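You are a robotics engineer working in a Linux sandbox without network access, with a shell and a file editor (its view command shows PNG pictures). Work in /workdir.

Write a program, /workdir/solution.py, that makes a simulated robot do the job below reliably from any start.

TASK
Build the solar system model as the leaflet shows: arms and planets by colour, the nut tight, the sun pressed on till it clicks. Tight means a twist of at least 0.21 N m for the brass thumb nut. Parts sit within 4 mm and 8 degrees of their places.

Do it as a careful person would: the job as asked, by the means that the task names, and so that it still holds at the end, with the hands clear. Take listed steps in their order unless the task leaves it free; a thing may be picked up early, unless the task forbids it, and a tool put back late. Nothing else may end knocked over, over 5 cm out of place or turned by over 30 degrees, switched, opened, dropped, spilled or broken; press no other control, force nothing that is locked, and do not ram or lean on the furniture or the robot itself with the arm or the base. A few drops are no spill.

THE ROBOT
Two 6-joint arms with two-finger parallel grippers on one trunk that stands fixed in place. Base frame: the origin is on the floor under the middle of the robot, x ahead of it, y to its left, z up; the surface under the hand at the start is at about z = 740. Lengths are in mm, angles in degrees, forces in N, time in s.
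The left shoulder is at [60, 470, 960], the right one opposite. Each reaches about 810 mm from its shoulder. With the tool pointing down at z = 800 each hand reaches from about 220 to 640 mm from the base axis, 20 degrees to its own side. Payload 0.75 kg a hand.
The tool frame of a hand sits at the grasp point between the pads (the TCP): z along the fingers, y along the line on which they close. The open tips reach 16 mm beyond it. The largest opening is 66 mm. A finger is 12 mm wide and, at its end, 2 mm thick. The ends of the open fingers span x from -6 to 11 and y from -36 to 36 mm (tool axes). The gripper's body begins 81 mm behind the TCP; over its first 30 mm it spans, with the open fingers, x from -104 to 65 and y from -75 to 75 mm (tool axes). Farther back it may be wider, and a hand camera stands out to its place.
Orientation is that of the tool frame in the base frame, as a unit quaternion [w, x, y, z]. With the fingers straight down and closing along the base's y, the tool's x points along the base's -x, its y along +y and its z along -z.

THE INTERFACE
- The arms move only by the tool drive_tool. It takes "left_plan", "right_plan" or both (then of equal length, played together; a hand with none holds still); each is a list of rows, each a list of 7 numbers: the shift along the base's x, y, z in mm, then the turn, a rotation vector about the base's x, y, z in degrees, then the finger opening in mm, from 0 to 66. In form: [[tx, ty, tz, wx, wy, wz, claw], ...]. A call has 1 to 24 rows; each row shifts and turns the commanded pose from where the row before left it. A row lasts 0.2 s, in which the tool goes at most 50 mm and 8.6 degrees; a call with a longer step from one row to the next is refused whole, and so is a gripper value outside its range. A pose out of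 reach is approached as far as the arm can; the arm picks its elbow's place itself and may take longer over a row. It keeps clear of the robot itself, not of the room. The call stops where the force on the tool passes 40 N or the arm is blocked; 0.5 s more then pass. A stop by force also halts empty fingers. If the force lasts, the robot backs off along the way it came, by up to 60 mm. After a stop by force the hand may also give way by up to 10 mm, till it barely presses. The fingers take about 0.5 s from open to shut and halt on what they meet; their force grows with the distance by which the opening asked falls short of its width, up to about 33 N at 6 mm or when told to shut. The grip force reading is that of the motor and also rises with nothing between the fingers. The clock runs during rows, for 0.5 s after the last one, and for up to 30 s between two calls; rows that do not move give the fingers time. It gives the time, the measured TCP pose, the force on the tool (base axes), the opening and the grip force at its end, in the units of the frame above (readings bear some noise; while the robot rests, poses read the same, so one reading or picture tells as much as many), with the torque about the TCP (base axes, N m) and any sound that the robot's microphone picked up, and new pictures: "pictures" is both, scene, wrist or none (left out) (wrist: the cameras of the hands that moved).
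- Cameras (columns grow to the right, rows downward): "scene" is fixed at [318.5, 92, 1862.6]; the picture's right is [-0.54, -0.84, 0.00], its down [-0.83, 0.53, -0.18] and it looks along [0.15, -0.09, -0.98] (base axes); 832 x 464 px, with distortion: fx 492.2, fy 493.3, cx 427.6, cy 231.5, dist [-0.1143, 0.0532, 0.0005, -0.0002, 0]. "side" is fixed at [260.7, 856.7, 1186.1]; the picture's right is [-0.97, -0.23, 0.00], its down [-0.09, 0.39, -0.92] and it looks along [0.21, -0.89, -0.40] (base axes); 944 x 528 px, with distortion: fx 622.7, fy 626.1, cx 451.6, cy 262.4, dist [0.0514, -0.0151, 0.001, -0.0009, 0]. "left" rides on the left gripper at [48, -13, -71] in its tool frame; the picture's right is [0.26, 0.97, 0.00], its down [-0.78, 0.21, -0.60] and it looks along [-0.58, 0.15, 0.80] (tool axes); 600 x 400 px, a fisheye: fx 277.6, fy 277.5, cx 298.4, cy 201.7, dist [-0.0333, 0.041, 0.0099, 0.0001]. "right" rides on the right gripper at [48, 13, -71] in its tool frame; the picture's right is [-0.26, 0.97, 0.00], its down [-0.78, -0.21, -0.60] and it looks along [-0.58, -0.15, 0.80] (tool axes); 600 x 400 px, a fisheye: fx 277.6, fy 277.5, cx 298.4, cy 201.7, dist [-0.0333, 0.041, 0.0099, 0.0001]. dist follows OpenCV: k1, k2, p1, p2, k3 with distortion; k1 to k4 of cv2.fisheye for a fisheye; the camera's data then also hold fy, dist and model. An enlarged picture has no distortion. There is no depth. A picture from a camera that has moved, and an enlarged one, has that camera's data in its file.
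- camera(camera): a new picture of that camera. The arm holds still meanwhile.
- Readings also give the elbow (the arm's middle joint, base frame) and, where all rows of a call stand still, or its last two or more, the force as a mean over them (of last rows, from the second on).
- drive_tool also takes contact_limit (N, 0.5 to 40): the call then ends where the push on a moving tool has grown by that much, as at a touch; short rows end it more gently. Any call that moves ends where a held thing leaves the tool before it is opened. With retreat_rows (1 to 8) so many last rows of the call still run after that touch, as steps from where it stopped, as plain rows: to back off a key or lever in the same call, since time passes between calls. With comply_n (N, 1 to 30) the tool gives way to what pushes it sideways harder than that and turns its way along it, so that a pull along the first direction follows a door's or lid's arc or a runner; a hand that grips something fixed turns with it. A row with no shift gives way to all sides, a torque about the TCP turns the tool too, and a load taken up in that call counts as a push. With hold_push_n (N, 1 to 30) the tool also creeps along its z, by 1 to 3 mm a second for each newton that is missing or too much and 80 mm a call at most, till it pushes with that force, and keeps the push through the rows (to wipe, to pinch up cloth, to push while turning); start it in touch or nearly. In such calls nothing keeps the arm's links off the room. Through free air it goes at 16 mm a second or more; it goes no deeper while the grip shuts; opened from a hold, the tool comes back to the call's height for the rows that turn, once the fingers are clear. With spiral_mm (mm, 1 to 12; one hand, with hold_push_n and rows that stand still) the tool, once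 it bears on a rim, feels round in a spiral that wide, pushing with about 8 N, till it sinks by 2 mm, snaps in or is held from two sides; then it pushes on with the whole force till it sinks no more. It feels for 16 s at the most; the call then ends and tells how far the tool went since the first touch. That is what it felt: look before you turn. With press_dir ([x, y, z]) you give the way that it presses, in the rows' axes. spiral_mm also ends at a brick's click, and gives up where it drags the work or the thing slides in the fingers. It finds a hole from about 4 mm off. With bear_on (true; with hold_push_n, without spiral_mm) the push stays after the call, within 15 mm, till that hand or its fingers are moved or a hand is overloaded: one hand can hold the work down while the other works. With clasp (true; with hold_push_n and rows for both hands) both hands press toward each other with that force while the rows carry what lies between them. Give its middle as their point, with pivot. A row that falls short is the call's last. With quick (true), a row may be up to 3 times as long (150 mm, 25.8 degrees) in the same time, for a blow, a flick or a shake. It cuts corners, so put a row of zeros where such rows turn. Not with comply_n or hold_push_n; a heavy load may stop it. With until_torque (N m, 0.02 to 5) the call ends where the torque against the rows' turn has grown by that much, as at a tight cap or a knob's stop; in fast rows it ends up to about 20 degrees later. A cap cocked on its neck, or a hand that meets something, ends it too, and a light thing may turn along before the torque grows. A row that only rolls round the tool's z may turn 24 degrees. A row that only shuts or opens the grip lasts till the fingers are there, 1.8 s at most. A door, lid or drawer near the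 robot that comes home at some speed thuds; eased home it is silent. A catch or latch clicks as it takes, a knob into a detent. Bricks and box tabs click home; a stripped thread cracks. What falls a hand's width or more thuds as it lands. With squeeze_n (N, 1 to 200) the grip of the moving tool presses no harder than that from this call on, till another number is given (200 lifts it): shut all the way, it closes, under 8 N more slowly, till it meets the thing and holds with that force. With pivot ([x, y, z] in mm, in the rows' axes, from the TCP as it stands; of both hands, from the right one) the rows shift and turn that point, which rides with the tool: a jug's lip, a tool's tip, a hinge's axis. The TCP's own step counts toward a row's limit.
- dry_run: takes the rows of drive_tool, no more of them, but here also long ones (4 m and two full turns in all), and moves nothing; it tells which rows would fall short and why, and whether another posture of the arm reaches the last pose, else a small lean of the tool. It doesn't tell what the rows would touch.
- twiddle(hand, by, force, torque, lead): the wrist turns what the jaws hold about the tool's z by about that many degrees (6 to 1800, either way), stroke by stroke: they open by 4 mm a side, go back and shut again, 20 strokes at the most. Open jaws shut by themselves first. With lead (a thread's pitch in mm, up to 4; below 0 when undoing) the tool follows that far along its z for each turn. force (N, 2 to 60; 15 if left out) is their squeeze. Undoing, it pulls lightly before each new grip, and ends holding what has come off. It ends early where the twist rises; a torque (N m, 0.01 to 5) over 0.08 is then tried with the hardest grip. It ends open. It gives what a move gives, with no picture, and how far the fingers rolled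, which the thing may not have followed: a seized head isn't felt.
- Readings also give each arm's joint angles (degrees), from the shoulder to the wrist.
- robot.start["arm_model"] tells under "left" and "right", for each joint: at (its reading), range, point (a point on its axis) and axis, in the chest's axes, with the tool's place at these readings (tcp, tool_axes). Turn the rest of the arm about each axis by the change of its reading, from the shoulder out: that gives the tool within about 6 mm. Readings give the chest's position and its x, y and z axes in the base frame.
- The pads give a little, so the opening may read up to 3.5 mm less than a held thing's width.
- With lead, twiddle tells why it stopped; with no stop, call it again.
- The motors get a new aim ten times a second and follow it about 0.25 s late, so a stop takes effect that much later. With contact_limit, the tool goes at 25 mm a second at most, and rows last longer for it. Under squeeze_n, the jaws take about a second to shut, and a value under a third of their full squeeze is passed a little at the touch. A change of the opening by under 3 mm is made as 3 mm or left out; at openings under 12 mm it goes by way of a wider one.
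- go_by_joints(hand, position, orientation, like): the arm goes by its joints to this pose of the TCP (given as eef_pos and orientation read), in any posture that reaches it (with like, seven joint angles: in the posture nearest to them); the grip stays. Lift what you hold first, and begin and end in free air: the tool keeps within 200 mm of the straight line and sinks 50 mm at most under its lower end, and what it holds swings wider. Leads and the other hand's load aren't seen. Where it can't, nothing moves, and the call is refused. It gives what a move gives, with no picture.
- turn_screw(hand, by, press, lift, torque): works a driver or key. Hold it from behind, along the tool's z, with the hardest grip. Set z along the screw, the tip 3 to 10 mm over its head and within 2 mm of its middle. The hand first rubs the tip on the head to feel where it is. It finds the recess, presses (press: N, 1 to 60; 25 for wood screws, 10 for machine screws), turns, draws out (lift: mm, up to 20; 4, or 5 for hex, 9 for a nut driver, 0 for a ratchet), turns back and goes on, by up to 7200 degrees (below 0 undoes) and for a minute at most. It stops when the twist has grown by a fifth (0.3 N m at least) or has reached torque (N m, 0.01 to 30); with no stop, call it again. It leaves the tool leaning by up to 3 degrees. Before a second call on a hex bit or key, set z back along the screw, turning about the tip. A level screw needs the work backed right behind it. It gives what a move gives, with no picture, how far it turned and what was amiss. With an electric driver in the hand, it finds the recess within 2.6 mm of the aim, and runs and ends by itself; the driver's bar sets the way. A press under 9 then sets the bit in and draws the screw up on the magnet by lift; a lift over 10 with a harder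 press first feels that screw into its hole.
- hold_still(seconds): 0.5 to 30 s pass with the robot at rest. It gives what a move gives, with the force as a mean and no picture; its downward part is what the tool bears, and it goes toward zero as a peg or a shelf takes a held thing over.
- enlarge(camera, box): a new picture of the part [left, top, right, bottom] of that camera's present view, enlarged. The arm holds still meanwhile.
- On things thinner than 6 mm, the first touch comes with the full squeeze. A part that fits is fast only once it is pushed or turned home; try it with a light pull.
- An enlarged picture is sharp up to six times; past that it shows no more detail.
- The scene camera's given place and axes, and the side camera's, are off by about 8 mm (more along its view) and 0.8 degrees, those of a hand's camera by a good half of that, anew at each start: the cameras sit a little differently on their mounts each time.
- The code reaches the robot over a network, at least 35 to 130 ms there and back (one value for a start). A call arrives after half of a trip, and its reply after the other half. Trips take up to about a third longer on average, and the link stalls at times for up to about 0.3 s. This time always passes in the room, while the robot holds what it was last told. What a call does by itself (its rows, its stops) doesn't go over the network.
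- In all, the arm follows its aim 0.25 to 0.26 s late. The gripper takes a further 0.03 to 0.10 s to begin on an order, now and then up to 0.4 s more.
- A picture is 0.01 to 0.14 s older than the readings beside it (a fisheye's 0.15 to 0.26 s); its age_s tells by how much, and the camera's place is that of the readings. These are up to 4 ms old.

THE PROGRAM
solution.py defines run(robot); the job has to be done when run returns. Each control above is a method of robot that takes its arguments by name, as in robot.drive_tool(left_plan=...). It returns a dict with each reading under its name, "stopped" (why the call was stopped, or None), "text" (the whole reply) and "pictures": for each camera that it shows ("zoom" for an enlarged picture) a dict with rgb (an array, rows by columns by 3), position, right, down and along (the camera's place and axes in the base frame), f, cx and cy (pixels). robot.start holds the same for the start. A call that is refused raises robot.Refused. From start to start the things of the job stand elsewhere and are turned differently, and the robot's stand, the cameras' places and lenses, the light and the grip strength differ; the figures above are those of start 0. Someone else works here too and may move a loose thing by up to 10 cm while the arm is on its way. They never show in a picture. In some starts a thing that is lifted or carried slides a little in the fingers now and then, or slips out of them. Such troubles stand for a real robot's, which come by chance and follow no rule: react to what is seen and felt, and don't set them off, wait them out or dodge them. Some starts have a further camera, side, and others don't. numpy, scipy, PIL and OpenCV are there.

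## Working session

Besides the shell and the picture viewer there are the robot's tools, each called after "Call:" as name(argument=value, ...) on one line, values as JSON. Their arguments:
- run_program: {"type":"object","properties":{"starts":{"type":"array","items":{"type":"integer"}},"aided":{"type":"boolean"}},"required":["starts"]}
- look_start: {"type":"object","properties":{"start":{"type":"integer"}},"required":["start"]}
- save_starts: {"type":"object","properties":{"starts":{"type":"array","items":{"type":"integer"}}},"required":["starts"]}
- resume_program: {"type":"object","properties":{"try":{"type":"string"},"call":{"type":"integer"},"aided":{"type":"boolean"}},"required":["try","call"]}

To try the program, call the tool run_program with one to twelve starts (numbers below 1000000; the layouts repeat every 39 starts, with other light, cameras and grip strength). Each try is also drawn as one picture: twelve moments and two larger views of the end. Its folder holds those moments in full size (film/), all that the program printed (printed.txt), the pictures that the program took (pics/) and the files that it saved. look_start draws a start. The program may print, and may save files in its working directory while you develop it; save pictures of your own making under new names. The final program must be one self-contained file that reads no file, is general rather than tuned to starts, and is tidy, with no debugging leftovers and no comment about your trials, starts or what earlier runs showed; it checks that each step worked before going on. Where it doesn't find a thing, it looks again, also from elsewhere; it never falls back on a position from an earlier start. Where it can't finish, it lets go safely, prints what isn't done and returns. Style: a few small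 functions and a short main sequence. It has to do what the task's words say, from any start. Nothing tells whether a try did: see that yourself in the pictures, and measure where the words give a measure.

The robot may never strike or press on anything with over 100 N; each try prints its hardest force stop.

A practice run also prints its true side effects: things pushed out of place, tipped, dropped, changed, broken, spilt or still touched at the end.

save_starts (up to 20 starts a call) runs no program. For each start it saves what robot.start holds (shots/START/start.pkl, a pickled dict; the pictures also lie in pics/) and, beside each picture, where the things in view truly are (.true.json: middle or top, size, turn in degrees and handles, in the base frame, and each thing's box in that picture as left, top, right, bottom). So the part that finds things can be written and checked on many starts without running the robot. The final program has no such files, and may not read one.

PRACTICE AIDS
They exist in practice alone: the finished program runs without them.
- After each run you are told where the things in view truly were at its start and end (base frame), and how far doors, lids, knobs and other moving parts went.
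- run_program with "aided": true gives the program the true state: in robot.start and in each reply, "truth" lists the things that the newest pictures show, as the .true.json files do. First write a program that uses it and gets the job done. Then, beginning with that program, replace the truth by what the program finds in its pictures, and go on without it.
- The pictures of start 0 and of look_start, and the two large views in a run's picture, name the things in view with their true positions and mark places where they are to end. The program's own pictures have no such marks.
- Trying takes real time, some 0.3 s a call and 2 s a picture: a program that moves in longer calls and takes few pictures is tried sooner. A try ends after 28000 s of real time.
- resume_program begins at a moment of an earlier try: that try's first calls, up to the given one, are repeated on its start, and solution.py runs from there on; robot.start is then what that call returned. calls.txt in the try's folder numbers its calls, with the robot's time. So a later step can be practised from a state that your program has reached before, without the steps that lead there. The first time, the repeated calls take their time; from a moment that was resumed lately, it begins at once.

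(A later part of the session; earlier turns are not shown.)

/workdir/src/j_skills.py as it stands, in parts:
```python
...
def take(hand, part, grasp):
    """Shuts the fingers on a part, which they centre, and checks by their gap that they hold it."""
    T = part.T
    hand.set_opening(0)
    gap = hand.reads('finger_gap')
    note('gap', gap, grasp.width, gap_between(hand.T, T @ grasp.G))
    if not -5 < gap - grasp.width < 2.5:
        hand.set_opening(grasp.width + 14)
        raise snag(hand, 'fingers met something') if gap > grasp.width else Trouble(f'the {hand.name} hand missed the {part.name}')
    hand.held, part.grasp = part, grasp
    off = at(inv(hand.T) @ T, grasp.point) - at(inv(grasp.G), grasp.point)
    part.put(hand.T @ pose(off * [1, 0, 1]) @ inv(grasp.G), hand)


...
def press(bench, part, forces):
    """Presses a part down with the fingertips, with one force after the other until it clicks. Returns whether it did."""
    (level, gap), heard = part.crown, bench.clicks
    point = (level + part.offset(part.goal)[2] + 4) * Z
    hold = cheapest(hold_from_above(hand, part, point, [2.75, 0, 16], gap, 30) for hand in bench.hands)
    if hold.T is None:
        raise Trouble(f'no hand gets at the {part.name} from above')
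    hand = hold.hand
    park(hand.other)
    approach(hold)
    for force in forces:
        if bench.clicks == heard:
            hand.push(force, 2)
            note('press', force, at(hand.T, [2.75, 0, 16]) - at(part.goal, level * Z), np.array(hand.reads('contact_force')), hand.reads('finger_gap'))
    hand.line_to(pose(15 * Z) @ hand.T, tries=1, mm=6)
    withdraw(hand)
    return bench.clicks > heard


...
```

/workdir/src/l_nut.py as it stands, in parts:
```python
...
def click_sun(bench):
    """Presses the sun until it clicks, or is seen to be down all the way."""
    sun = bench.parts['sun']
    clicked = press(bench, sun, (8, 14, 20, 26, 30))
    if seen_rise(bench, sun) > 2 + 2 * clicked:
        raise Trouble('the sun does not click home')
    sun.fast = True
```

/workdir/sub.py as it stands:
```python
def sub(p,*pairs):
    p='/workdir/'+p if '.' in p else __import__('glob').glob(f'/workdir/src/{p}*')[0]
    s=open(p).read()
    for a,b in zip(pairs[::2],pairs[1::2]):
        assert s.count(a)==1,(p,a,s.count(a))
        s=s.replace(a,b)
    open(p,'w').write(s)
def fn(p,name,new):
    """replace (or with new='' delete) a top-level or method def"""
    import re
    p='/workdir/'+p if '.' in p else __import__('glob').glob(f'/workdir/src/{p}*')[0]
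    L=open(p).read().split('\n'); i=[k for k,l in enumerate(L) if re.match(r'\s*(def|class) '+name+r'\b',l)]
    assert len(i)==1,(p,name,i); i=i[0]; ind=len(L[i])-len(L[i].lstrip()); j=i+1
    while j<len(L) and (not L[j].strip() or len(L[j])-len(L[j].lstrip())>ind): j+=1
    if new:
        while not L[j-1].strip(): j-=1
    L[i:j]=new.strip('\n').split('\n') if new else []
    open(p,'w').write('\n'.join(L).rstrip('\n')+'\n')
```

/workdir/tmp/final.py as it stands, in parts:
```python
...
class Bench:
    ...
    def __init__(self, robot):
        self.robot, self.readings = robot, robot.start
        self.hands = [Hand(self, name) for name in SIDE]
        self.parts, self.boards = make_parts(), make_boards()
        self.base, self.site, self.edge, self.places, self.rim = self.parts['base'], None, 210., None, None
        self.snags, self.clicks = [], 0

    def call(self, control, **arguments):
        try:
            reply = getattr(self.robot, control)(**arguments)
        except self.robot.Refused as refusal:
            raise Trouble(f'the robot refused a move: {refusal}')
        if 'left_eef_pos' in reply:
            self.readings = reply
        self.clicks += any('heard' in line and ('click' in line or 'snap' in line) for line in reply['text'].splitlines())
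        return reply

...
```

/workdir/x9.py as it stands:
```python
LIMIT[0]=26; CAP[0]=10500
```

```bash
cd /workdir; cat > tmp/e1.py <<'EOF'
from sub import *
sub('g_',"self.snags, self.clicks = [], 0","self.snags, self.clicked = [], False",
 "self.clicks += any(","self.clicked |= any(")
sub('j_',"    hand.held, part.grasp = part, grasp\n","    hand.held, part.grasp, hand.bench.clicked = part, grasp, False\n",
 "    (level, gap), heard = part.crown, bench.clicks\n","    (level, gap), bench.clicked = part.crown, False\n",
 "        if bench.clicks == heard:\n","        if not bench.clicked:\n",
 "    return bench.clicks > heard\n","    return bench.clicked\n")
sub('l_',"    clicked = press(bench, sun, (8, 14, 20, 26, 30))\n","    clicked, bench.clicked = bench.clicked or press(bench, sun, (8, 14, 20, 26, 30)), False\n",
 '"""Presses the sun until it clicks, or is seen to be down all the way."""','"""Presses the sun until it clicks, unless it did so as it was put on, and sees that it is down all the way."""')
EOF
PYTHONPATH=. python3 tmp/e1.py; grep -n "clicks\|clicked" src/*.py; ./mk x9.py; cat src/m_main.py
```

```text
src/g_bench.py:16:        self.snags, self.clicked = [], False
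src/g_bench.py:25:        self.clicked |= any('heard' in line and ('click' in line or 'snap' in line) for line in reply['text'].splitlines())
src/j_skills.py:27:    hand.held, part.grasp, hand.bench.clicked = part, grasp, False
src/j_skills.py:287:    """Presses a part down with the fingertips, with one force after the other until it clicks. Returns whether it did."""
src/j_skills.py:288:    (level, gap), bench.clicked = part.crown, False
src/j_skills.py:297:        if not bench.clicked:
src/j_skills.py:302:    return bench.clicked
src/l_nut.py:125:    """Presses the sun until it clicks, unless it did so as it was put on, and sees that it is down all the way."""
src/l_nut.py:127:    clicked, bench.clicked = bench.clicked or press(bench, sun, (8, 14, 20, 26, 30)), False
src/l_nut.py:128:    if seen_rise(bench, sun) > 2 + 2 * clicked:


# ---------------------------------------------------------------- the job
ORDER = ['mars', 'earth', 'venus', 'mercury', 'neptune', 'uranus', 'saturn', 'jupiter']  # as in the leaflet


def back_off(hand):
    """Gets a hand up and out of whatever it was doing."""
    if hand.held is hand.bench.base:
        let_go(hand, 11)
    if hand.held:
        hand.line_to(above_clutter(hand, hand.T, Z), within=8, tries=2, mm=12)
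    elif hand.T[2, 3] < CLUTTER + 100 or hand.other.held:
        hand.set_opening(max(hand.opening, hand.reads('finger_gap') + 14 * (hand.opening == 0)))
        withdraw(hand)


def recover(bench, afresh):
    """Gets the hands clear and makes out where the base is; to begin afresh, a held part is laid down."""
    for hand in sorted(bench.hands, key=lambda hand: bool(hand.held)):
        back_off(hand)
    for hand in bench.hands * 2 * any(hand.held for hand in bench.hands):
        with contextlib.suppress(Trouble):
            park(hand)
    if bench.site is not None:
        locate_base(bench)
    for hand in bench.hands:
        if hand.held and afresh:
            set_down(hand)


def persist(step, bench, *arguments):
    """Does a step, and after any trouble recovers and tries it again."""
    bench.snags, bench.hands[0].failures, bench.hands[1].failures = [], [], []
    for attempt in range(10):
        try:
            if attempt:
                recover(bench, attempt % 3 == 0)
            return step(bench, *arguments)
        except (Trouble, ValueError, IndexError) as trouble:
            note('TROUBLE', trouble)
            reason = trouble
            for hand in bench.hands:
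                hand.failures.append(hand.T)
    raise Hopeless(reason)


def survey(bench):
    """Calibrates both hands on the base, which must not move meanwhile, and picks out all parts from above."""
    base_from_above(bench)
    before = bench.base.T
    for hand in bench.hands:
        calibrate(hand)
        park(hand)
    views = base_from_above(bench)
    if norm(gap_between(before, bench.base.T)) > 3:
        raise Trouble('the base was moved during the calibration')
    map_table(bench, views[0])
    for _ in range(2):
        pick_out(bench, [part for part in bench.parts.values() if part.local is None], views)
    save(bench, 'survey')


def take_stock(bench):
    """Looks closely at the boards and at all parts, and chooses where to build the model."""
    for board in bench.boards:
        persist(locate_board, bench, board)
    for part in sorted(bench.loose(), key=lambda part: part.centre[1]) + [part for part in bench.parts.values() if part.local is None]:
        persist(locate, bench, part)
    save(bench, 'located')
    bench.site = choose_site(bench)


def make_room(bench):
    """Moves the loose parts out of the model's way, and the base to its site if it is not there."""
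    for attempt in range(4):
        for part in in_the_way(bench):
            persist(clear_away, bench, part)
        if norm(bench.base.T[:3, 3] - bench.site) < 32 or attempt == 3:
            break
        persist(drag_base, bench)


def put_on(bench, names):
    """Puts these parts on the model in their order, and again any that is then not seen in its place."""
    parts = [bench.parts[name] for name in names]
    for _ in range(3):
        missing = [part for part in parts if not part.seated]
        for part in missing:
            if part.kind == 'arm':
                make_room(bench)
            persist(install, bench, part)
            save(bench, part.name)
        if missing and len(parts) > 2:
            persist(look_over, bench, parts)
    for part in parts:
        if not part.seated:
            persist(install, bench, part)


def line_up(bench):
    """Straightens the arms that have been pushed askew, and sees that all is still in its place."""
    names = ORDER + ['ring']
    for _ in range(6):
        crooked = [arm for arm in bench.arms() if norm(askew(arm)) > 2.5]
        for arm in crooked:
            persist(straighten, bench, arm)
        if crooked:
            persist(look_over, bench, [bench.parts[name] for name in names])
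            put_on(bench, names)
    for arm in [arm for arm in bench.arms() if norm(askew(arm)) > 4]:
        raise Hopeless(f'the {arm.name} stays askew')


def clear_hands(bench):
    """Lays down whatever the hands still hold, and takes them away."""
    for step in (back_off, set_down, set_down, park):
        for hand in bench.hands:
            if hand.held or step is not set_down:
                with contextlib.suppress(Trouble):
                    step(hand)


def build(bench):
    persist(survey, bench)
    take_stock(bench)
    put_on(bench, [name + ' arm' for name in ORDER])
    put_on(bench, ['clamp disc', 'nut'])
    persist(tighten, bench)
    put_on(bench, ['sun'])
    persist(click_sun, bench)
    put_on(bench, ORDER + ['ring'])
    line_up(bench)


def run(robot):
    bench = Bench(robot)
    try:
        build(bench)
        print('The model is built.')
    except Hopeless as reason:
        print(f'The model is not finished, because {reason}.')
        print('Not fitted:', ', '.join(part.name for part in bench.parts.values() if part.on and not part.seated) or 'nothing')
        print('Not made fast:', ', '.join(part.name for part in bench.parts.values() if not part.fast) or 'nothing')
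    clear_hands(bench)
```

Call:
run_program(starts=[53,57,163,21,22,23,24,25,26,27,28])

```text
start 53: the program ran to its end; ended at 405 s after 192 calls; force stops 0; side effects: none; picture: runs/045_start53/film.png
truly, at the start (base frame, mm): solar system base middle [520.0, 78.0, 794.0], turned -105.0 degrees; mercury arm middle [407.0, 507.0, 757.0], turned 10.0 degrees; venus arm middle [563.0, 536.0, 758.0], turned -104.0 degrees; earth arm middle [318.0, 264.0, 756.0], turned -72.0 degrees; mars arm middle [529.0, 407.0, 757.0], turned -180.0 degrees; jupiter arm middle [479.0, 483.0, 771.0], turned -84.0 degrees; saturn arm middle [368.0, 498.0, 758.0], turned -91.0 degrees; uranus arm middle [566.0, 374.0, 771.0], turned -84.0 degrees; neptune arm middle [412.0, 367.0, 771.0], turned -84.0 degrees; mercury ball middle [426.0, -259.0, 767.0], turned 92.0 degrees; venus ball middle [506.0, -231.0, 770.0], turned -75.0 degrees; earth ball middle [555.0, -238.0, 771.0], turned 10.0 degrees; mars ball middle [323.0, -87.0, 758.0], turned -2.0 degrees; jupiter ball middle [336.0, -247.0, 781.0], turned -15.0 degrees; saturn ball middle [287.0, 53.0, 766.0], turned -85.0 degrees; uranus ball middle [397.0, -321.0, 774.0], turned -150.0 degrees
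truly, at the end (base frame, mm): solar system base middle [520.0, 78.0, 794.0], turned -105.0 degrees; mercury arm middle [407.0, 507.0, 757.0], turned 10.0 degrees; venus arm middle [563.0, 536.0, 758.0], turned -104.0 degrees; earth arm middle [318.0, 264.0, 756.0], turned -72.0 degrees; mars arm middle [529.0, 407.0, 757.0], turned -180.0 degrees; jupiter arm middle [479.0, 483.0, 771.0], turned -84.0 degrees; saturn arm middle [368.0, 498.0, 758.0], turned -91.0 degrees; uranus arm middle [566.0, 374.0, 771.0], turned -84.0 degrees; neptune arm middle [412.0, 367.0, 771.0], turned -84.0 degrees; mercury ball middle [426.0, -259.0, 767.0], turned 92.0 degrees; venus ball middle [506.0, -231.0, 770.0], turned -75.0 degrees; earth ball middle [555.0, -238.0, 771.0], turned 10.0 degrees; mars ball middle [323.0, -87.0, 758.0], turned -2.0 degrees; jupiter ball middle [336.0, -247.0, 781.0], turned -15.0 degrees; saturn ball middle [287.0, 53.0, 766.0], turned -85.0 degrees; uranus ball middle [397.0, -321.0, 774.0], turned -150.0 degrees
The model is not finished, because the mercury is nowhere to be seen.
Not fitted: mercury arm, mercury, venus arm, venus, earth arm, earth, mars arm, mars, jupiter arm, jupiter, saturn arm, saturn, uranus arm, uranus, neptune arm, neptune, sun, clamp disc, nut, ring
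Not made fast: sun, nut

start 57: the program ran to its end; ended at 3642 s after 1776 calls; force stops 0; side effects: none; picture: runs/045_start57/film.png
truly, at the start (base frame, mm): solar system base middle [446.0, -60.0, 794.0], turned -17.0 degrees; mercury arm middle [479.0, 332.0, 757.0], turned 104.0 degrees; venus arm middle [542.0, 330.0, 757.0], turned -66.0 degrees; earth arm middle [358.0, 238.0, 757.0], turned 177.0 degrees; mars arm middle [507.0, 191.0, 757.0], turned -148.0 degrees; jupiter arm middle [504.0, 319.0, 771.0], turned -97.0 degrees; saturn arm middle [396.0, 361.0, 758.0], turned -96.0 degrees; uranus arm middle [596.0, 212.0, 757.0], turned -100.0 degrees; neptune arm middle [414.0, 220.0, 771.0], turned -97.0 degrees; mercury ball middle [405.0, -387.0, 767.0], turned 67.0 degrees; venus ball middle [447.0, -372.0, 770.0], turned 27.0 degrees; earth ball middle [552.0, -391.0, 771.0], turned -93.0 degrees; mars ball middle [293.0, -253.0, 769.0], turned 22.0 degrees; jupiter ball middle [310.0, -374.0, 781.0], turned 109.0 degrees; saturn ball middle [467.0, -262.0, 777.0], turned 22.0 degrees; uranus ball middle [388.0, -458.0, 774.0], turned -151.0 degrees
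truly, at the end (base frame, mm): solar system base middle [373.0, -66.0, 794.0], turned -27.0 degrees; mercury arm middle [321.0, -62.0, 784.0], turned 177.0 degrees; venus arm middle [328.0, -103.0, 784.0], turned -140.0 degrees; earth arm middle [368.0, -130.0, 784.0], turned -94.0 degrees; mars arm middle [418.0, -120.0, 784.0], turned -50.0 degrees; jupiter arm middle [451.0, -72.0, 784.0], turned -5.0 degrees; saturn arm middle [440.0, -11.0, 784.0], turned 39.0 degrees; uranus arm middle [381.0, 29.0, 784.0], turned 85.0 degrees; neptune arm middle [306.0, 13.0, 784.0], turned 131.0 degrees; mercury ball middle [301.0, -61.0, 806.0], turned 15.0 degrees; venus ball middle [307.0, -120.0, 809.0], turned 43.0 degrees; earth ball middle [366.0, -163.0, 810.0], turned 72.0 degrees; mars ball middle [445.0, -151.0, 808.0], turned -83.0 degrees; jupiter ball middle [499.0, -76.0, 820.0], turned 27.0 degrees; saturn ball middle [483.0, 24.0, 816.0], turned -4.0 degrees; uranus ball middle [386.0, 92.0, 813.0], turned 5.0 degrees
The model is built.

start 163: the program ran to its end; ended at 1858 s after 870 calls; force stops 0; side effects: none; picture: runs/045_start163/film.png
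truly, at the start (base frame, mm): solar system base middle [502.0, -17.0, 794.0], turned 18.0 degrees; mercury arm middle [455.0, 396.0, 749.0], turned -4.0 degrees; venus arm middle [565.0, 300.0, 757.0], turned 103.0 degrees; earth arm middle [332.0, 205.0, 757.0], turned -109.0 degrees; mars arm middle [471.0, 208.0, 757.0], turned 5.0 degrees; jupiter arm middle [519.0, 315.0, 771.0], turned -88.0 degrees; saturn arm middle [328.0, 265.0, 757.0], turned 33.0 degrees; uranus arm middle [601.0, 201.0, 771.0], turned -88.0 degrees; neptune arm middle [466.0, 147.0, 757.0], turned -32.0 degrees; mercury ball middle [469.0, -471.0, 767.0], turned 75.0 degrees; venus ball middle [449.0, -348.0, 770.0], turned -149.0 degrees; earth ball middle [605.0, -388.0, 771.0], turned 10.0 degrees; mars ball middle [366.0, -164.0, 758.0], turned -76.0 degrees; jupiter ball middle [372.0, -332.0, 781.0], turned 18.0 degrees; saturn ball middle [427.0, -226.0, 766.0], turned 104.0 degrees; uranus ball middle [418.0, -444.0, 774.0], turned 52.0 degrees
truly, at the end (base frame, mm): solar system base middle [502.0, -17.0, 794.0], turned 18.0 degrees; mercury arm middle [455.0, 396.0, 749.0], turned -4.0 degrees; venus arm middle [565.0, 300.0, 757.0], turned 103.0 degrees; earth arm middle [332.0, 205.0, 757.0], turned -109.0 degrees; mars arm middle [471.0, 208.0, 757.0], turned 5.0 degrees; jupiter arm middle [519.0, 315.0, 771.0], turned -88.0 degrees; saturn arm middle [328.0, 265.0, 757.0], turned 33.0 degrees; uranus arm middle [601.0, 201.0, 771.0], turned -88.0 degrees; neptune arm middle [466.0, 147.0, 757.0], turned -32.0 degrees; mercury ball middle [469.0, -471.0, 767.0], turned 75.0 degrees; venus ball middle [449.0, -348.0, 770.0], turned -149.0 degrees; earth ball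 middle [605.0, -388.0, 771.0], turned 10.0 degrees; mars ball middle [366.0, -164.0, 758.0], turned -76.0 degrees; jupiter ball middle [372.0, -332.0, 781.0], turned 18.0 degrees; saturn ball middle [427.0, -226.0, 766.0], turned 104.0 degrees; uranus ball middle [418.0, -444.0, 774.0], turned 52.0 degrees
The model is not finished, because a board is not to be seen from above.
Not fitted: mercury arm, mercury, venus arm, venus, earth arm, earth, mars arm, mars, jupiter arm, jupiter, saturn arm, saturn, uranus arm, uranus, neptune arm, neptune, sun, clamp disc, nut, ring
Not made fast: sun, nut

start 21: the program ran to its end; ended at 3794 s after 1875 calls; force stops 0; side effects: none; picture: runs/045_start21/film.png
truly, at the start (base frame, mm): solar system base middle [507.0, -16.0, 794.0], turned -33.0 degrees; mercury arm middle [392.0, 401.0, 757.0], turned -162.0 degrees; venus arm middle [610.0, 417.0, 756.0], turned 165.0 degrees; earth arm middle [269.0, 168.0, 746.0], turned 146.0 degrees; mars arm middle [479.0, 226.0, 771.0], turned -90.0 degrees; jupiter arm middle [437.0, 354.0, 757.0], turned 34.0 degrees; saturn arm middle [268.0, 404.0, 755.0], turned -136.0 degrees; uranus arm middle [608.0, 244.0, 758.0], turned 178.0 degrees; neptune arm middle [395.0, 296.0, 757.0], turned -28.0 degrees; mercury ball middle [368.0, -337.0, 767.0], turned 72.0 degrees; venus ball middle [457.0, -297.0, 770.0], turned 100.0 degrees; earth ball middle [521.0, -327.0, 771.0], turned -45.0 degrees; mars ball middle [492.0, -232.0, 769.0], turned -40.0 degrees; jupiter ball middle [304.0, -333.0, 781.0], turned 110.0 degrees; saturn ball middle [381.0, -211.0, 777.0], turned -154.0 degrees; uranus ball middle [375.0, -279.0, 774.0], turned 23.0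 degrees
truly, at the end (base frame, mm): solar system base middle [337.0, -77.0, 794.0], turned -48.0 degrees; mercury arm middle [291.0, -55.0, 784.0], turned 154.0 degrees; venus arm middle [282.0, -97.0, 784.0], turned -161.0 degrees; earth arm middle [310.0, -136.0, 784.0], turned -115.0 degrees; mars arm middle [362.0, -144.0, 784.0], turned -70.0 degrees; jupiter arm middle [409.0, -111.0, 784.0], turned -25.0 degrees; saturn arm middle [419.0, -48.0, 784.0], turned 20.0 degrees; uranus arm middle [377.0, 8.0, 784.0], turned 65.0 degrees; neptune arm middle [303.0, 19.0, 784.0], turned 110.0 degrees; mercury ball middle [273.0, -46.0, 806.0], turned -98.0 degrees; venus ball middle [257.0, -105.0, 809.0], turned 142.0 degrees; earth ball middle [296.0, -166.0, 810.0], turned 163.0 degrees; mars ball middle [375.0, -181.0, 808.0], turned 152.0 degrees; jupiter ball middle [451.0, -131.0, 820.0], turned -4.0 degrees; saturn ball middle [471.0, -30.0, 816.0], turned 173.0 degrees; uranus ball middle [404.0, 66.0, 813.0], turned -110.0 degrees
The model is built.

start 22: the program ran to its end; ended at 3488 s after 1760 calls; force stops 0; side effects: none; picture: runs/045_start22/film.png
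truly, at the start (base frame, mm): solar system base middle [417.0, -29.0, 794.0], turned -18.0 degrees; mercury arm middle [410.0, 371.0, 757.0], turned 49.0 degrees; venus arm middle [638.0, 351.0, 758.0], turned -177.0 degrees; earth arm middle [315.0, 151.0, 757.0], turned 100.0 degrees; mars arm middle [534.0, 126.0, 765.0], turned 90.0 degrees; jupiter arm middle [560.0, 361.0, 757.0], turned -153.0 degrees; saturn arm middle [331.0, 363.0, 758.0], turned -95.0 degrees; uranus arm middle [645.0, 236.0, 758.0], turned 136.0 degrees; neptune arm middle [514.0, 185.0, 758.0], turned 123.0 degrees; mercury ball middle [447.0, -388.0, 767.0], turned -90.0 degrees; venus ball middle [526.0, -388.0, 770.0], turned -40.0 degrees; earth ball middle [605.0, -388.0, 771.0], turned 10.0 degrees; mars ball middle [357.0, -201.0, 758.0], turned -51.0 degrees; jupiter ball middle [388.0, -384.0, 781.0], turned 139.0 degrees; saturn ball middle [544.0, -304.0, 777.0], turned 101.0 degrees; uranus ball middle [447.0, -471.0, 774.0], turned -150.0 degrees
truly, at the end (base frame, mm): solar system base middle [348.0, -25.0, 794.0], turned -26.0 degrees; mercury arm middle [297.0, -22.0, 784.0], turned 175.0 degrees; venus arm middle [304.0, -64.0, 784.0], turned -140.0 degrees; earth arm middle [344.0, -90.0, 784.0], turned -94.0 degrees; mars arm middle [396.0, -79.0, 784.0], turned -48.0 degrees; jupiter arm middle [427.0, -31.0, 784.0], turned -4.0 degrees; saturn arm middle [413.0, 32.0, 784.0], turned 41.0 degrees; uranus arm middle [355.0, 69.0, 784.0], turned 86.0 degrees; neptune arm middle [281.0, 52.0, 784.0], turned 131.0 degrees; mercury ball middle [276.0, -20.0, 806.0], turned -94.0 degrees; venus ball middle [283.0, -81.0, 809.0], turned 136.0 degrees; earth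 ball middle [342.0, -123.0, 810.0], turned -160.0 degrees; mars ball middle [423.0, -108.0, 808.0], turned -28.0 degrees; jupiter ball middle [474.0, -34.0, 820.0], turned -18.0 degrees; saturn ball middle [455.0, 69.0, 816.0], turned 84.0 degrees; uranus ball middle [359.0, 132.0, 813.0], turned 8.0 degrees
The model is built.

start 23: the program ran to its end; ended at 3768 s after 1921 calls; force stops 0; side effects: none; picture: runs/045_start23/film.png
truly, at the start (base frame, mm): solar system base middle [529.0, -30.0, 794.0], turned -12.0 degrees; mercury arm middle [405.0, 333.0, 757.0], turned 80.0 degrees; venus arm middle [617.0, 391.0, 753.0], turned 144.0 degrees; earth arm middle [374.0, 131.0, 757.0], turned 169.0 degrees; mars arm middle [500.0, 165.0, 757.0], turned 63.0 degrees; jupiter arm middle [498.0, 275.0, 757.0], turned 79.0 degrees; saturn arm middle [319.0, 341.0, 755.0], turned -28.0 degrees; uranus arm middle [595.0, 194.0, 771.0], turned -86.0 degrees; neptune arm middle [441.0, 191.0, 771.0], turned -86.0 degrees; mercury ball middle [510.0, -382.0, 767.0], turned 130.0 degrees; venus ball middle [565.0, -370.0, 770.0], turned -173.0 degrees; earth ball middle [605.0, -388.0, 771.0], turned 10.0 degrees; mars ball middle [344.0, -231.0, 758.0], turned -49.0 degrees; jupiter ball middle [352.0, -381.0, 781.0], turned -95.0 degrees; saturn ball middle [364.0, -164.0, 766.0], turned -73.0 degrees; uranus ball middle [413.0, -433.0, 774.0], turned 83.0 degrees
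truly, at the end (base frame, mm): solar system base middle [380.0, -93.0, 794.0], turned -16.0 degrees; mercury arm middle [328.0, -98.0, 784.0], turned -173.0 degrees; venus arm middle [343.0, -138.0, 784.0], turned -129.0 degrees; earth arm middle [387.0, -157.0, 784.0], turned -83.0 degrees; mars arm middle [436.0, -137.0, 784.0], turned -38.0 degrees; jupiter arm middle [458.0, -84.0, 784.0], turned 7.0 degrees; saturn arm middle [430.0, -23.0, 784.0], turned 56.0 degrees; uranus arm middle [370.0, 1.0, 784.0], turned 96.0 degrees; neptune arm middle [300.0, -28.0, 784.0], turned 141.0 degrees; mercury ball middle [308.0, -101.0, 806.0], turned -165.0 degrees; venus ball middle [327.0, -159.0, 809.0], turned 153.0 degrees; earth ball middle [391.0, -190.0, 810.0], turned 124.0 degrees; mars ball middle [467.0, -161.0, 808.0], turned 71.0 degrees; jupiter ball middle [505.0, -78.0, 820.0], turned 64.0 degrees; saturn ball middle [461.0, 23.0, 816.0], turned 49.0 degrees; uranus ball middle [363.0, 65.0, 813.0], turned -36.0 degrees
The model is not finished, because the saturn arm stays askew.
Not fitted: nothing
Not made fast: nothing

start 24: the program ran to its end; ended at 3632 s after 1781 calls; force stops 0; side effects: none; picture: runs/045_start24/film.png
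truly, at the start (base frame, mm): solar system base middle [441.0, -53.0, 794.0], turned 94.0 degrees; mercury arm middle [380.0, 330.0, 771.0], turned -80.0 degrees; venus arm middle [486.0, 325.0, 757.0], turned 43.0 degrees; earth arm middle [307.0, 241.0, 757.0], turned 7.0 degrees; mars arm middle [480.0, 188.0, 757.0], turned 101.0 degrees; jupiter arm middle [426.0, 310.0, 757.0], turned 82.0 degrees; saturn arm middle [344.0, 278.0, 757.0], turned -165.0 degrees; uranus arm middle [559.0, 295.0, 757.0], turned -88.0 degrees; neptune arm middle [420.0, 173.0, 757.0], turned -72.0 degrees; mercury ball middle [397.0, -338.0, 767.0], turned -90.0 degrees; venus ball middle [503.0, -342.0, 770.0], turned -166.0 degrees; earth ball middle [523.0, -297.0, 771.0], turned 172.0 degrees; mars ball middle [386.0, -201.0, 758.0], turned -142.0 degrees; jupiter ball middle [330.0, -325.0, 781.0], turned 108.0 degrees; saturn ball middle [286.0, -181.0, 766.0], turned -136.0 degrees; uranus ball middle [397.0, -421.0, 774.0], turned -150.0 degrees
truly, at the end (base frame, mm): solar system base middle [370.0, -79.0, 794.0], turned 86.0 degrees; mercury arm middle [388.0, -128.0, 784.0], turned -71.0 degrees; venus arm middle [422.0, -105.0, 784.0], turned -26.0 degrees; earth arm middle [432.0, -60.0, 784.0], turned 18.0 degrees; mars arm middle [402.0, -16.0, 784.0], turned 63.0 degrees; jupiter arm middle [345.0, -5.0, 784.0], turned 109.0 degrees; saturn arm middle [293.0, -41.0, 784.0], turned 154.0 degrees; uranus arm middle [281.0, -111.0, 784.0], turned -161.0 degrees; neptune arm middle [325.0, -172.0, 784.0], turned -116.0 degrees; mercury ball middle [395.0, -147.0, 806.0], turned -103.0 degrees; venus ball middle [447.0, -117.0, 809.0], turned 78.0 degrees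; earth ball middle [464.0, -49.0, 810.0], turned -94.0 degrees; mars ball middle [420.0, 20.0, 808.0], turned -20.0 degrees; jupiter ball middle [329.0, 40.0, 820.0], turned 25.0 degrees; saturn ball middle [243.0, -17.0, 816.0], turned 147.0 degrees; uranus ball middle [221.0, -132.0, 813.0], turned -1.0 degrees
The model is built.

start 25: the program ran to its end; ended at 3085 s after 1526 calls; force stops 0; side effects: none; picture: runs/045_start25/film.png
truly, at the start (base frame, mm): solar system base middle [492.0, -146.0, 794.0], turned -8.0 degrees; mercury arm middle [401.0, 282.0, 757.0], turned 3.0 degrees; venus arm middle [613.0, 263.0, 757.0], turned -105.0 degrees; earth arm middle [312.0, 153.0, 757.0], turned -103.0 degrees; mars arm middle [547.0, 83.0, 757.0], turned 140.0 degrees; jupiter arm middle [518.0, 203.0, 757.0], turned 41.0 degrees; saturn arm middle [283.0, 306.0, 753.0], turned 96.0 degrees; uranus arm middle [591.0, 153.0, 771.0], turned -83.0 degrees; neptune arm middle [405.0, 185.0, 757.0], turned -39.0 degrees; mercury ball middle [414.0, -466.0, 767.0], turned -97.0 degrees; venus ball middle [459.0, -407.0, 770.0], turned 80.0 degrees; earth ball middle [555.0, -405.0, 771.0], turned 64.0 degrees; mars ball middle [421.0, -348.0, 769.0], turned -20.0 degrees; jupiter ball middle [315.0, -413.0, 781.0], turned -72.0 degrees; saturn ball middle [336.0, -297.0, 766.0], turned 4.0 degrees; uranus ball middle [402.0, -421.0, 774.0], turned -167.0 degrees
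truly, at the end (base frame, mm): solar system base middle [392.0, -83.0, 794.0], turned -5.0 degrees; mercury arm middle [343.0, -98.0, 784.0], turned -162.0 degrees; venus arm middle [366.0, -134.0, 784.0], turned -117.0 degrees; earth arm middle [411.0, -145.0, 784.0], turned -72.0 degrees; mars arm middle [455.0, -115.0, 784.0], turned -27.0 degrees; jupiter arm middle [466.0, -58.0, 784.0], turned 19.0 degrees; saturn arm middle [427.0, -4.0, 784.0], turned 68.0 degrees; uranus arm middle [362.0, 7.0, 784.0], turned 109.0 degrees; neptune arm middle [300.0, -37.0, 784.0], turned 154.0 degrees; mercury ball middle [323.0, -104.0, 806.0], turned -12.0 degrees; venus ball middle [354.0, -158.0, 809.0], turned 82.0 degrees; earth ball middle [421.0, -177.0, 810.0], turned -67.0 degrees; mars ball middle [491.0, -133.0, 808.0], turned -154.0 degrees; jupiter ball middle [511.0, -42.0, 820.0], turned -145.0 degrees; saturn ball middle [447.0, 48.0, 816.0], turned -109.0 degrees; uranus ball middle [342.0, 68.0, 813.0], turned 94.0 degrees
The model is not finished, because the saturn arm stays askew.
Not fitted: nothing
Not made fast: nothing

start 26: the program ran to its end; ended at 4022 s after 1625 calls; force stops 0; side effects: none; picture: runs/045_start26/film.png
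truly, at the start (base frame, mm): solar system base middle [550.0, -1.0, 794.0], turned -106.0 degrees; mercury arm middle [433.0, 475.0, 758.0], turned -35.0 degrees; venus arm middle [649.0, 486.0, 746.0], turned 168.0 degrees; earth arm middle [374.0, 266.0, 757.0], turned -125.0 degrees; mars arm middle [524.0, 282.0, 757.0], turned -10.0 degrees; jupiter arm middle [481.0, 524.0, 746.0], turned 10.0 degrees; saturn arm middle [328.0, 462.0, 757.0], turned 58.0 degrees; uranus arm middle [642.0, 293.0, 758.0], turned -176.0 degrees; neptune arm middle [411.0, 252.0, 757.0], turned 79.0 degrees; mercury ball middle [508.0, -212.0, 767.0], turned 76.0 degrees; venus ball middle [531.0, -276.0, 770.0], turned -43.0 degrees; earth ball middle [607.0, -262.0, 771.0], turned -174.0 degrees; mars ball middle [383.0, -67.0, 758.0], turned -27.0 degrees; jupiter ball middle [394.0, -270.0, 781.0], turned 76.0 degrees; saturn ball middle [352.0, -123.0, 766.0], turned -170.0 degrees; uranus ball middle [479.0, -269.0, 774.0], turned -143.0 degrees
truly, at the end (base frame, mm): solar system base middle [346.0, -67.0, 794.0], turned -100.0 degrees; mercury arm middle [334.0, -17.0, 784.0], turned 104.0 degrees; venus arm middle [297.0, -37.0, 784.0], turned 149.0 degrees; earth arm middle [283.0, -82.0, 784.0], turned -167.0 degrees; mars arm middle [309.0, -128.0, 784.0], turned -121.0 degrees; jupiter arm middle [364.0, -144.0, 784.0], turned -77.0 degrees; saturn arm middle [420.0, -113.0, 784.0], turned -32.0 degrees; uranus arm middle [439.0, -46.0, 784.0], turned 13.0 degrees; neptune arm middle [401.0, 19.0, 784.0], turned 57.0 degrees; mercury ball middle [506.0, -215.0, 767.0], turned 78.0 degrees; venus ball middle [530.0, -279.0, 770.0], turned -41.0 degrees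; earth ball middle [606.0, -263.0, 771.0], turned -173.0 degrees; mars ball middle [397.0, -455.0, 758.0], turned -36.0 degrees; jupiter ball middle [394.0, -276.0, 781.0], turned 77.0 degrees; saturn ball middle [498.0, -463.0, 766.0], turned -57.0 degrees; uranus ball middle [479.0, -273.0, 774.0], turned -142.0 degrees
The model is not finished, because no hand can take the sun out of the way.
Not fitted: mercury, venus, earth, mars, jupiter, saturn, uranus, neptune, sun, ring
Not made fast: sun

start 27: the program ran to its end; ended at 3626 s after 1797 calls; force stops 0; side effects: none; picture: runs/045_start27/film.png
truly, at the start (base frame, mm): solar system base middle [498.0, -31.0, 794.0], turned -27.0 degrees; mercury arm middle [397.0, 364.0, 771.0], turned 1.0 degrees; venus arm middle [595.0, 429.0, 746.0], turned -18.0 degrees; earth arm middle [373.0, 195.0, 757.0], turned 99.0 degrees; mars arm middle [508.0, 192.0, 757.0], turned 131.0 degrees; jupiter arm middle [478.0, 355.0, 771.0], turned -91.0 degrees; saturn arm middle [337.0, 346.0, 757.0], turned 144.0 degrees; uranus arm middle [572.0, 314.0, 757.0], turned 4.0 degrees; neptune arm middle [399.0, 247.0, 771.0], turned -91.0 degrees; mercury ball middle [468.0, -283.0, 767.0], turned -176.0 degrees; venus ball middle [564.0, -321.0, 770.0], turned -12.0 degrees; earth ball middle [413.0, -338.0, 771.0], turned 86.0 degrees; mars ball middle [351.0, -242.0, 769.0], turned 156.0 degrees; jupiter ball middle [354.0, -318.0, 781.0], turned 68.0 degrees; saturn ball middle [505.0, -125.0, 765.0], turned -41.0 degrees; uranus ball middle [402.0, -394.0, 774.0], turned -121.0 degrees
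truly, at the end (base frame, mm): solar system base middle [343.0, -63.0, 794.0], turned -33.0 degrees; mercury arm middle [293.0, -53.0, 784.0], turned 169.0 degrees; venus arm middle [296.0, -96.0, 784.0], turned -146.0 degrees; earth arm middle [332.0, -127.0, 784.0], turned -101.0 degrees; mars arm middle [383.0, -123.0, 784.0], turned -57.0 degrees; jupiter arm middle [421.0, -77.0, 784.0], turned -10.0 degrees; saturn arm middle [412.0, -11.0, 784.0], turned 39.0 degrees; uranus arm middle [361.0, 29.0, 784.0], turned 79.0 degrees; neptune arm middle [285.0, 21.0, 784.0], turned 124.0 degrees; mercury ball middle [273.0, -49.0, 806.0], turned 160.0 degrees; venus ball middle [273.0, -110.0, 809.0], turned -79.0 degrees; earth ball middle [326.0, -160.0, 810.0], turned 84.0 degrees; mars ball middle [405.0, -156.0, 808.0], turned 3.0 degrees; jupiter ball middle [468.0, -86.0, 820.0], turned -104.0 degrees; saturn ball middle [456.0, 24.0, 816.0], turned -31.0 degrees; uranus ball middle [374.0, 92.0, 813.0], turned 108.0 degrees
The model is not finished, because the saturn arm stays askew.
Not fitted: nothing
Not made fast: nothing

start 28: the program ran to its end; ended at 3522 s after 1767 calls; force stops 0; side effects: none; picture: runs/045_start28/film.png
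truly, at the start (base frame, mm): solar system base middle [450.0, -49.0, 794.0], turned 6.0 degrees; mercury arm middle [387.0, 326.0, 757.0], turned 94.0 degrees; venus arm middle [591.0, 355.0, 757.0], turned 25.0 degrees; earth arm middle [368.0, 236.0, 757.0], turned -151.0 degrees; mars arm middle [468.0, 250.0, 757.0], turned -26.0 degrees; jupiter arm middle [493.0, 432.0, 758.0], turned -62.0 degrees; saturn arm middle [342.0, 351.0, 771.0], turned -85.0 degrees; uranus arm middle [582.0, 262.0, 771.0], turned -85.0 degrees; neptune arm middle [427.0, 257.0, 771.0], turned -85.0 degrees; mercury ball middle [411.0, -410.0, 767.0], turned -53.0 degrees; venus ball middle [578.0, -297.0, 770.0], turned -155.0 degrees; earth ball middle [557.0, -340.0, 771.0], turned 9.0 degrees; mars ball middle [354.0, -243.0, 769.0], turned 167.0 degrees; jupiter ball middle [349.0, -306.0, 781.0], turned 114.0 degrees; saturn ball middle [487.0, -228.0, 777.0], turned 48.0 degrees; uranus ball middle [461.0, -326.0, 774.0], turned 26.0 degrees
truly, at the end (base frame, mm): solar system base middle [410.0, -44.0, 794.0], turned -2.0 degrees; mercury arm middle [362.0, -63.0, 784.0], turned -158.0 degrees; venus arm middle [386.0, -97.0, 784.0], turned -114.0 degrees; earth arm middle [432.0, -105.0, 784.0], turned -70.0 degrees; mars arm middle [475.0, -74.0, 784.0], turned -25.0 degrees; jupiter arm middle [484.0, -15.0, 784.0], turned 21.0 degrees; saturn arm middle [446.0, 35.0, 784.0], turned 66.0 degrees; uranus arm middle [376.0, 44.0, 784.0], turned 111.0 degrees; neptune arm middle [316.0, -3.0, 784.0], turned 157.0 degrees; mercury ball middle [343.0, -71.0, 806.0], turned 29.0 degrees; venus ball middle [375.0, -121.0, 809.0], turned -51.0 degrees; earth ball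 middle [444.0, -136.0, 810.0], turned 72.0 degrees; mars ball middle [511.0, -90.0, 808.0], turned -78.0 degrees; jupiter ball middle [528.0, 2.0, 820.0], turned 40.0 degrees; saturn ball middle [468.0, 86.0, 816.0], turned 115.0 degrees; uranus ball middle [353.0, 104.0, 813.0], turned 130.0 degrees
The model is built.
```

```bash
cd /workdir; for s in runs/045_start*; do echo "== $s"; grep TROUBLE $s/log.txt | cut -c1-140 | head -14; done
```

```text
== runs/045_start163
[408 c89 t194] TROUBLE a board is not to be seen from above
[774 c176 t381] TROUBLE a board is not to be seen from above
[1089 c263 t558] TROUBLE a board is not to be seen from above
[1403 c349 t738] TROUBLE a board is not to be seen from above
[1746 c434 t925] TROUBLE a board is not to be seen from above
[2070 c521 t1112] TROUBLE a board is not to be seen from above
[2356 c611 t1307] TROUBLE a board is not to be seen from above
[2649 c696 t1483] TROUBLE a board is not to be seen from above
[2958 c783 t1669] TROUBLE a board is not to be seen from above
[3311 c870 t1856] TROUBLE a board is not to be seen from above
== runs/045_start21
[1543 c332 t774] TROUBLE the base slipped out of the right hand
[2550 c581 t1244] TROUBLE the mercury arm has shifted in the fingers
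[2916 c665 t1411] TROUBLE the right hand has no room to seat the neptune arm
[3020 c682 t1452] TROUBLE the right hand has no room to seat the neptune arm
[3135 c700 t1495] TROUBLE the right hand has no room to seat the neptune arm
[5536 c1189 t2421] TROUBLE the right hand missed the nut
[7323 c1590 t3286] TROUBLE the right hand has no room to seat the uranus
== runs/045_start22
[6729 c1424 t2950] TROUBLE the jupiter does not go on to its seat
== runs/045_start23
[1194 c263 t624] TROUBLE the base slipped out of the right hand
[1247 c277 t647] TROUBLE the base slipped out of the right hand
[2850 c679 t1397] TROUBLE the left hand has no room to seat the uranus arm
[2942 c696 t1442] TROUBLE the left hand has no room to seat the uranus arm
[3064 c715 t1487] TROUBLE the left hand has no room to seat the uranus arm
[6220 c1419 t2842] TROUBLE the right fingers met something
== runs/045_start24
[1914 c424 t936] TROUBLE the left hand missed the earth arm
[5195 c1148 t2323] TROUBLE the sun has shifted in the fingers
[5815 c1304 t2656] TROUBLE the earth has shifted in the fingers
[6831 c1539 t3158] TROUBLE the uranus arm is not where it was
== runs/045_start25
== runs/045_start26
[2092 c456 t1049] TROUBLE no hand can take the venus arm out of the way
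[2251 c476 t1136] TROUBLE no hand can take the venus arm out of the way
[2531 c525 t1300] TROUBLE no hand can bring the venus arm to its place
[3155 c682 t1591] TROUBLE the right hand has no room to seat the neptune arm
[3258 c699 t1634] TROUBLE the right hand has no room to seat the neptune arm
[3356 c717 t1678] TROUBLE the right hand has no room to seat the neptune arm
[3968 c871 t1986] TROUBLE the right hand has no room to seat the saturn arm
[4063 c892 t2035] TROUBLE the right hand has no room to seat the saturn arm
[4159 c910 t2081] TROUBLE the right hand has no room to seat the saturn arm
[6301 c1333 t2895] TROUBLE the right hand missed the nut
[6403 c1370 t2960] TROUBLE the left fingers met something
[6977 c1480 t3158] TROUBLE no hand can take the sun out of the way
[7166 c1496 t3251] TROUBLE no hand can take the sun out of the way
[7347 c1509 t3334] TROUBLE no hand can take the sun out of the way
== runs/045_start27
[1508 c343 t769] TROUBLE the base slipped out of the right hand
[2312 c528 t1147] TROUBLE no hand can bring the venus arm to its place
[6393 c1396 t2895] TROUBLE the mercury arm is not where it was
== runs/045_start28
[1728 c365 t837] TROUBLE the earth arm is no longer where it was
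== runs/045_start53
== runs/045_start57
[1769 c390 t848] TROUBLE the right fingers met something
[1856 c403 t880] TROUBLE the right hand has no free way
[5956 c1289 t2611] TROUBLE the mercury has shifted in the fingers
[6068 c1309 t2672] TROUBLE the mercury has shifted in the fingers
[6145 c1321 t2701] TROUBLE the mercury cannot be seated as it is held
[6810 c1435 t3026] TROUBLE the left hand has no free way
```

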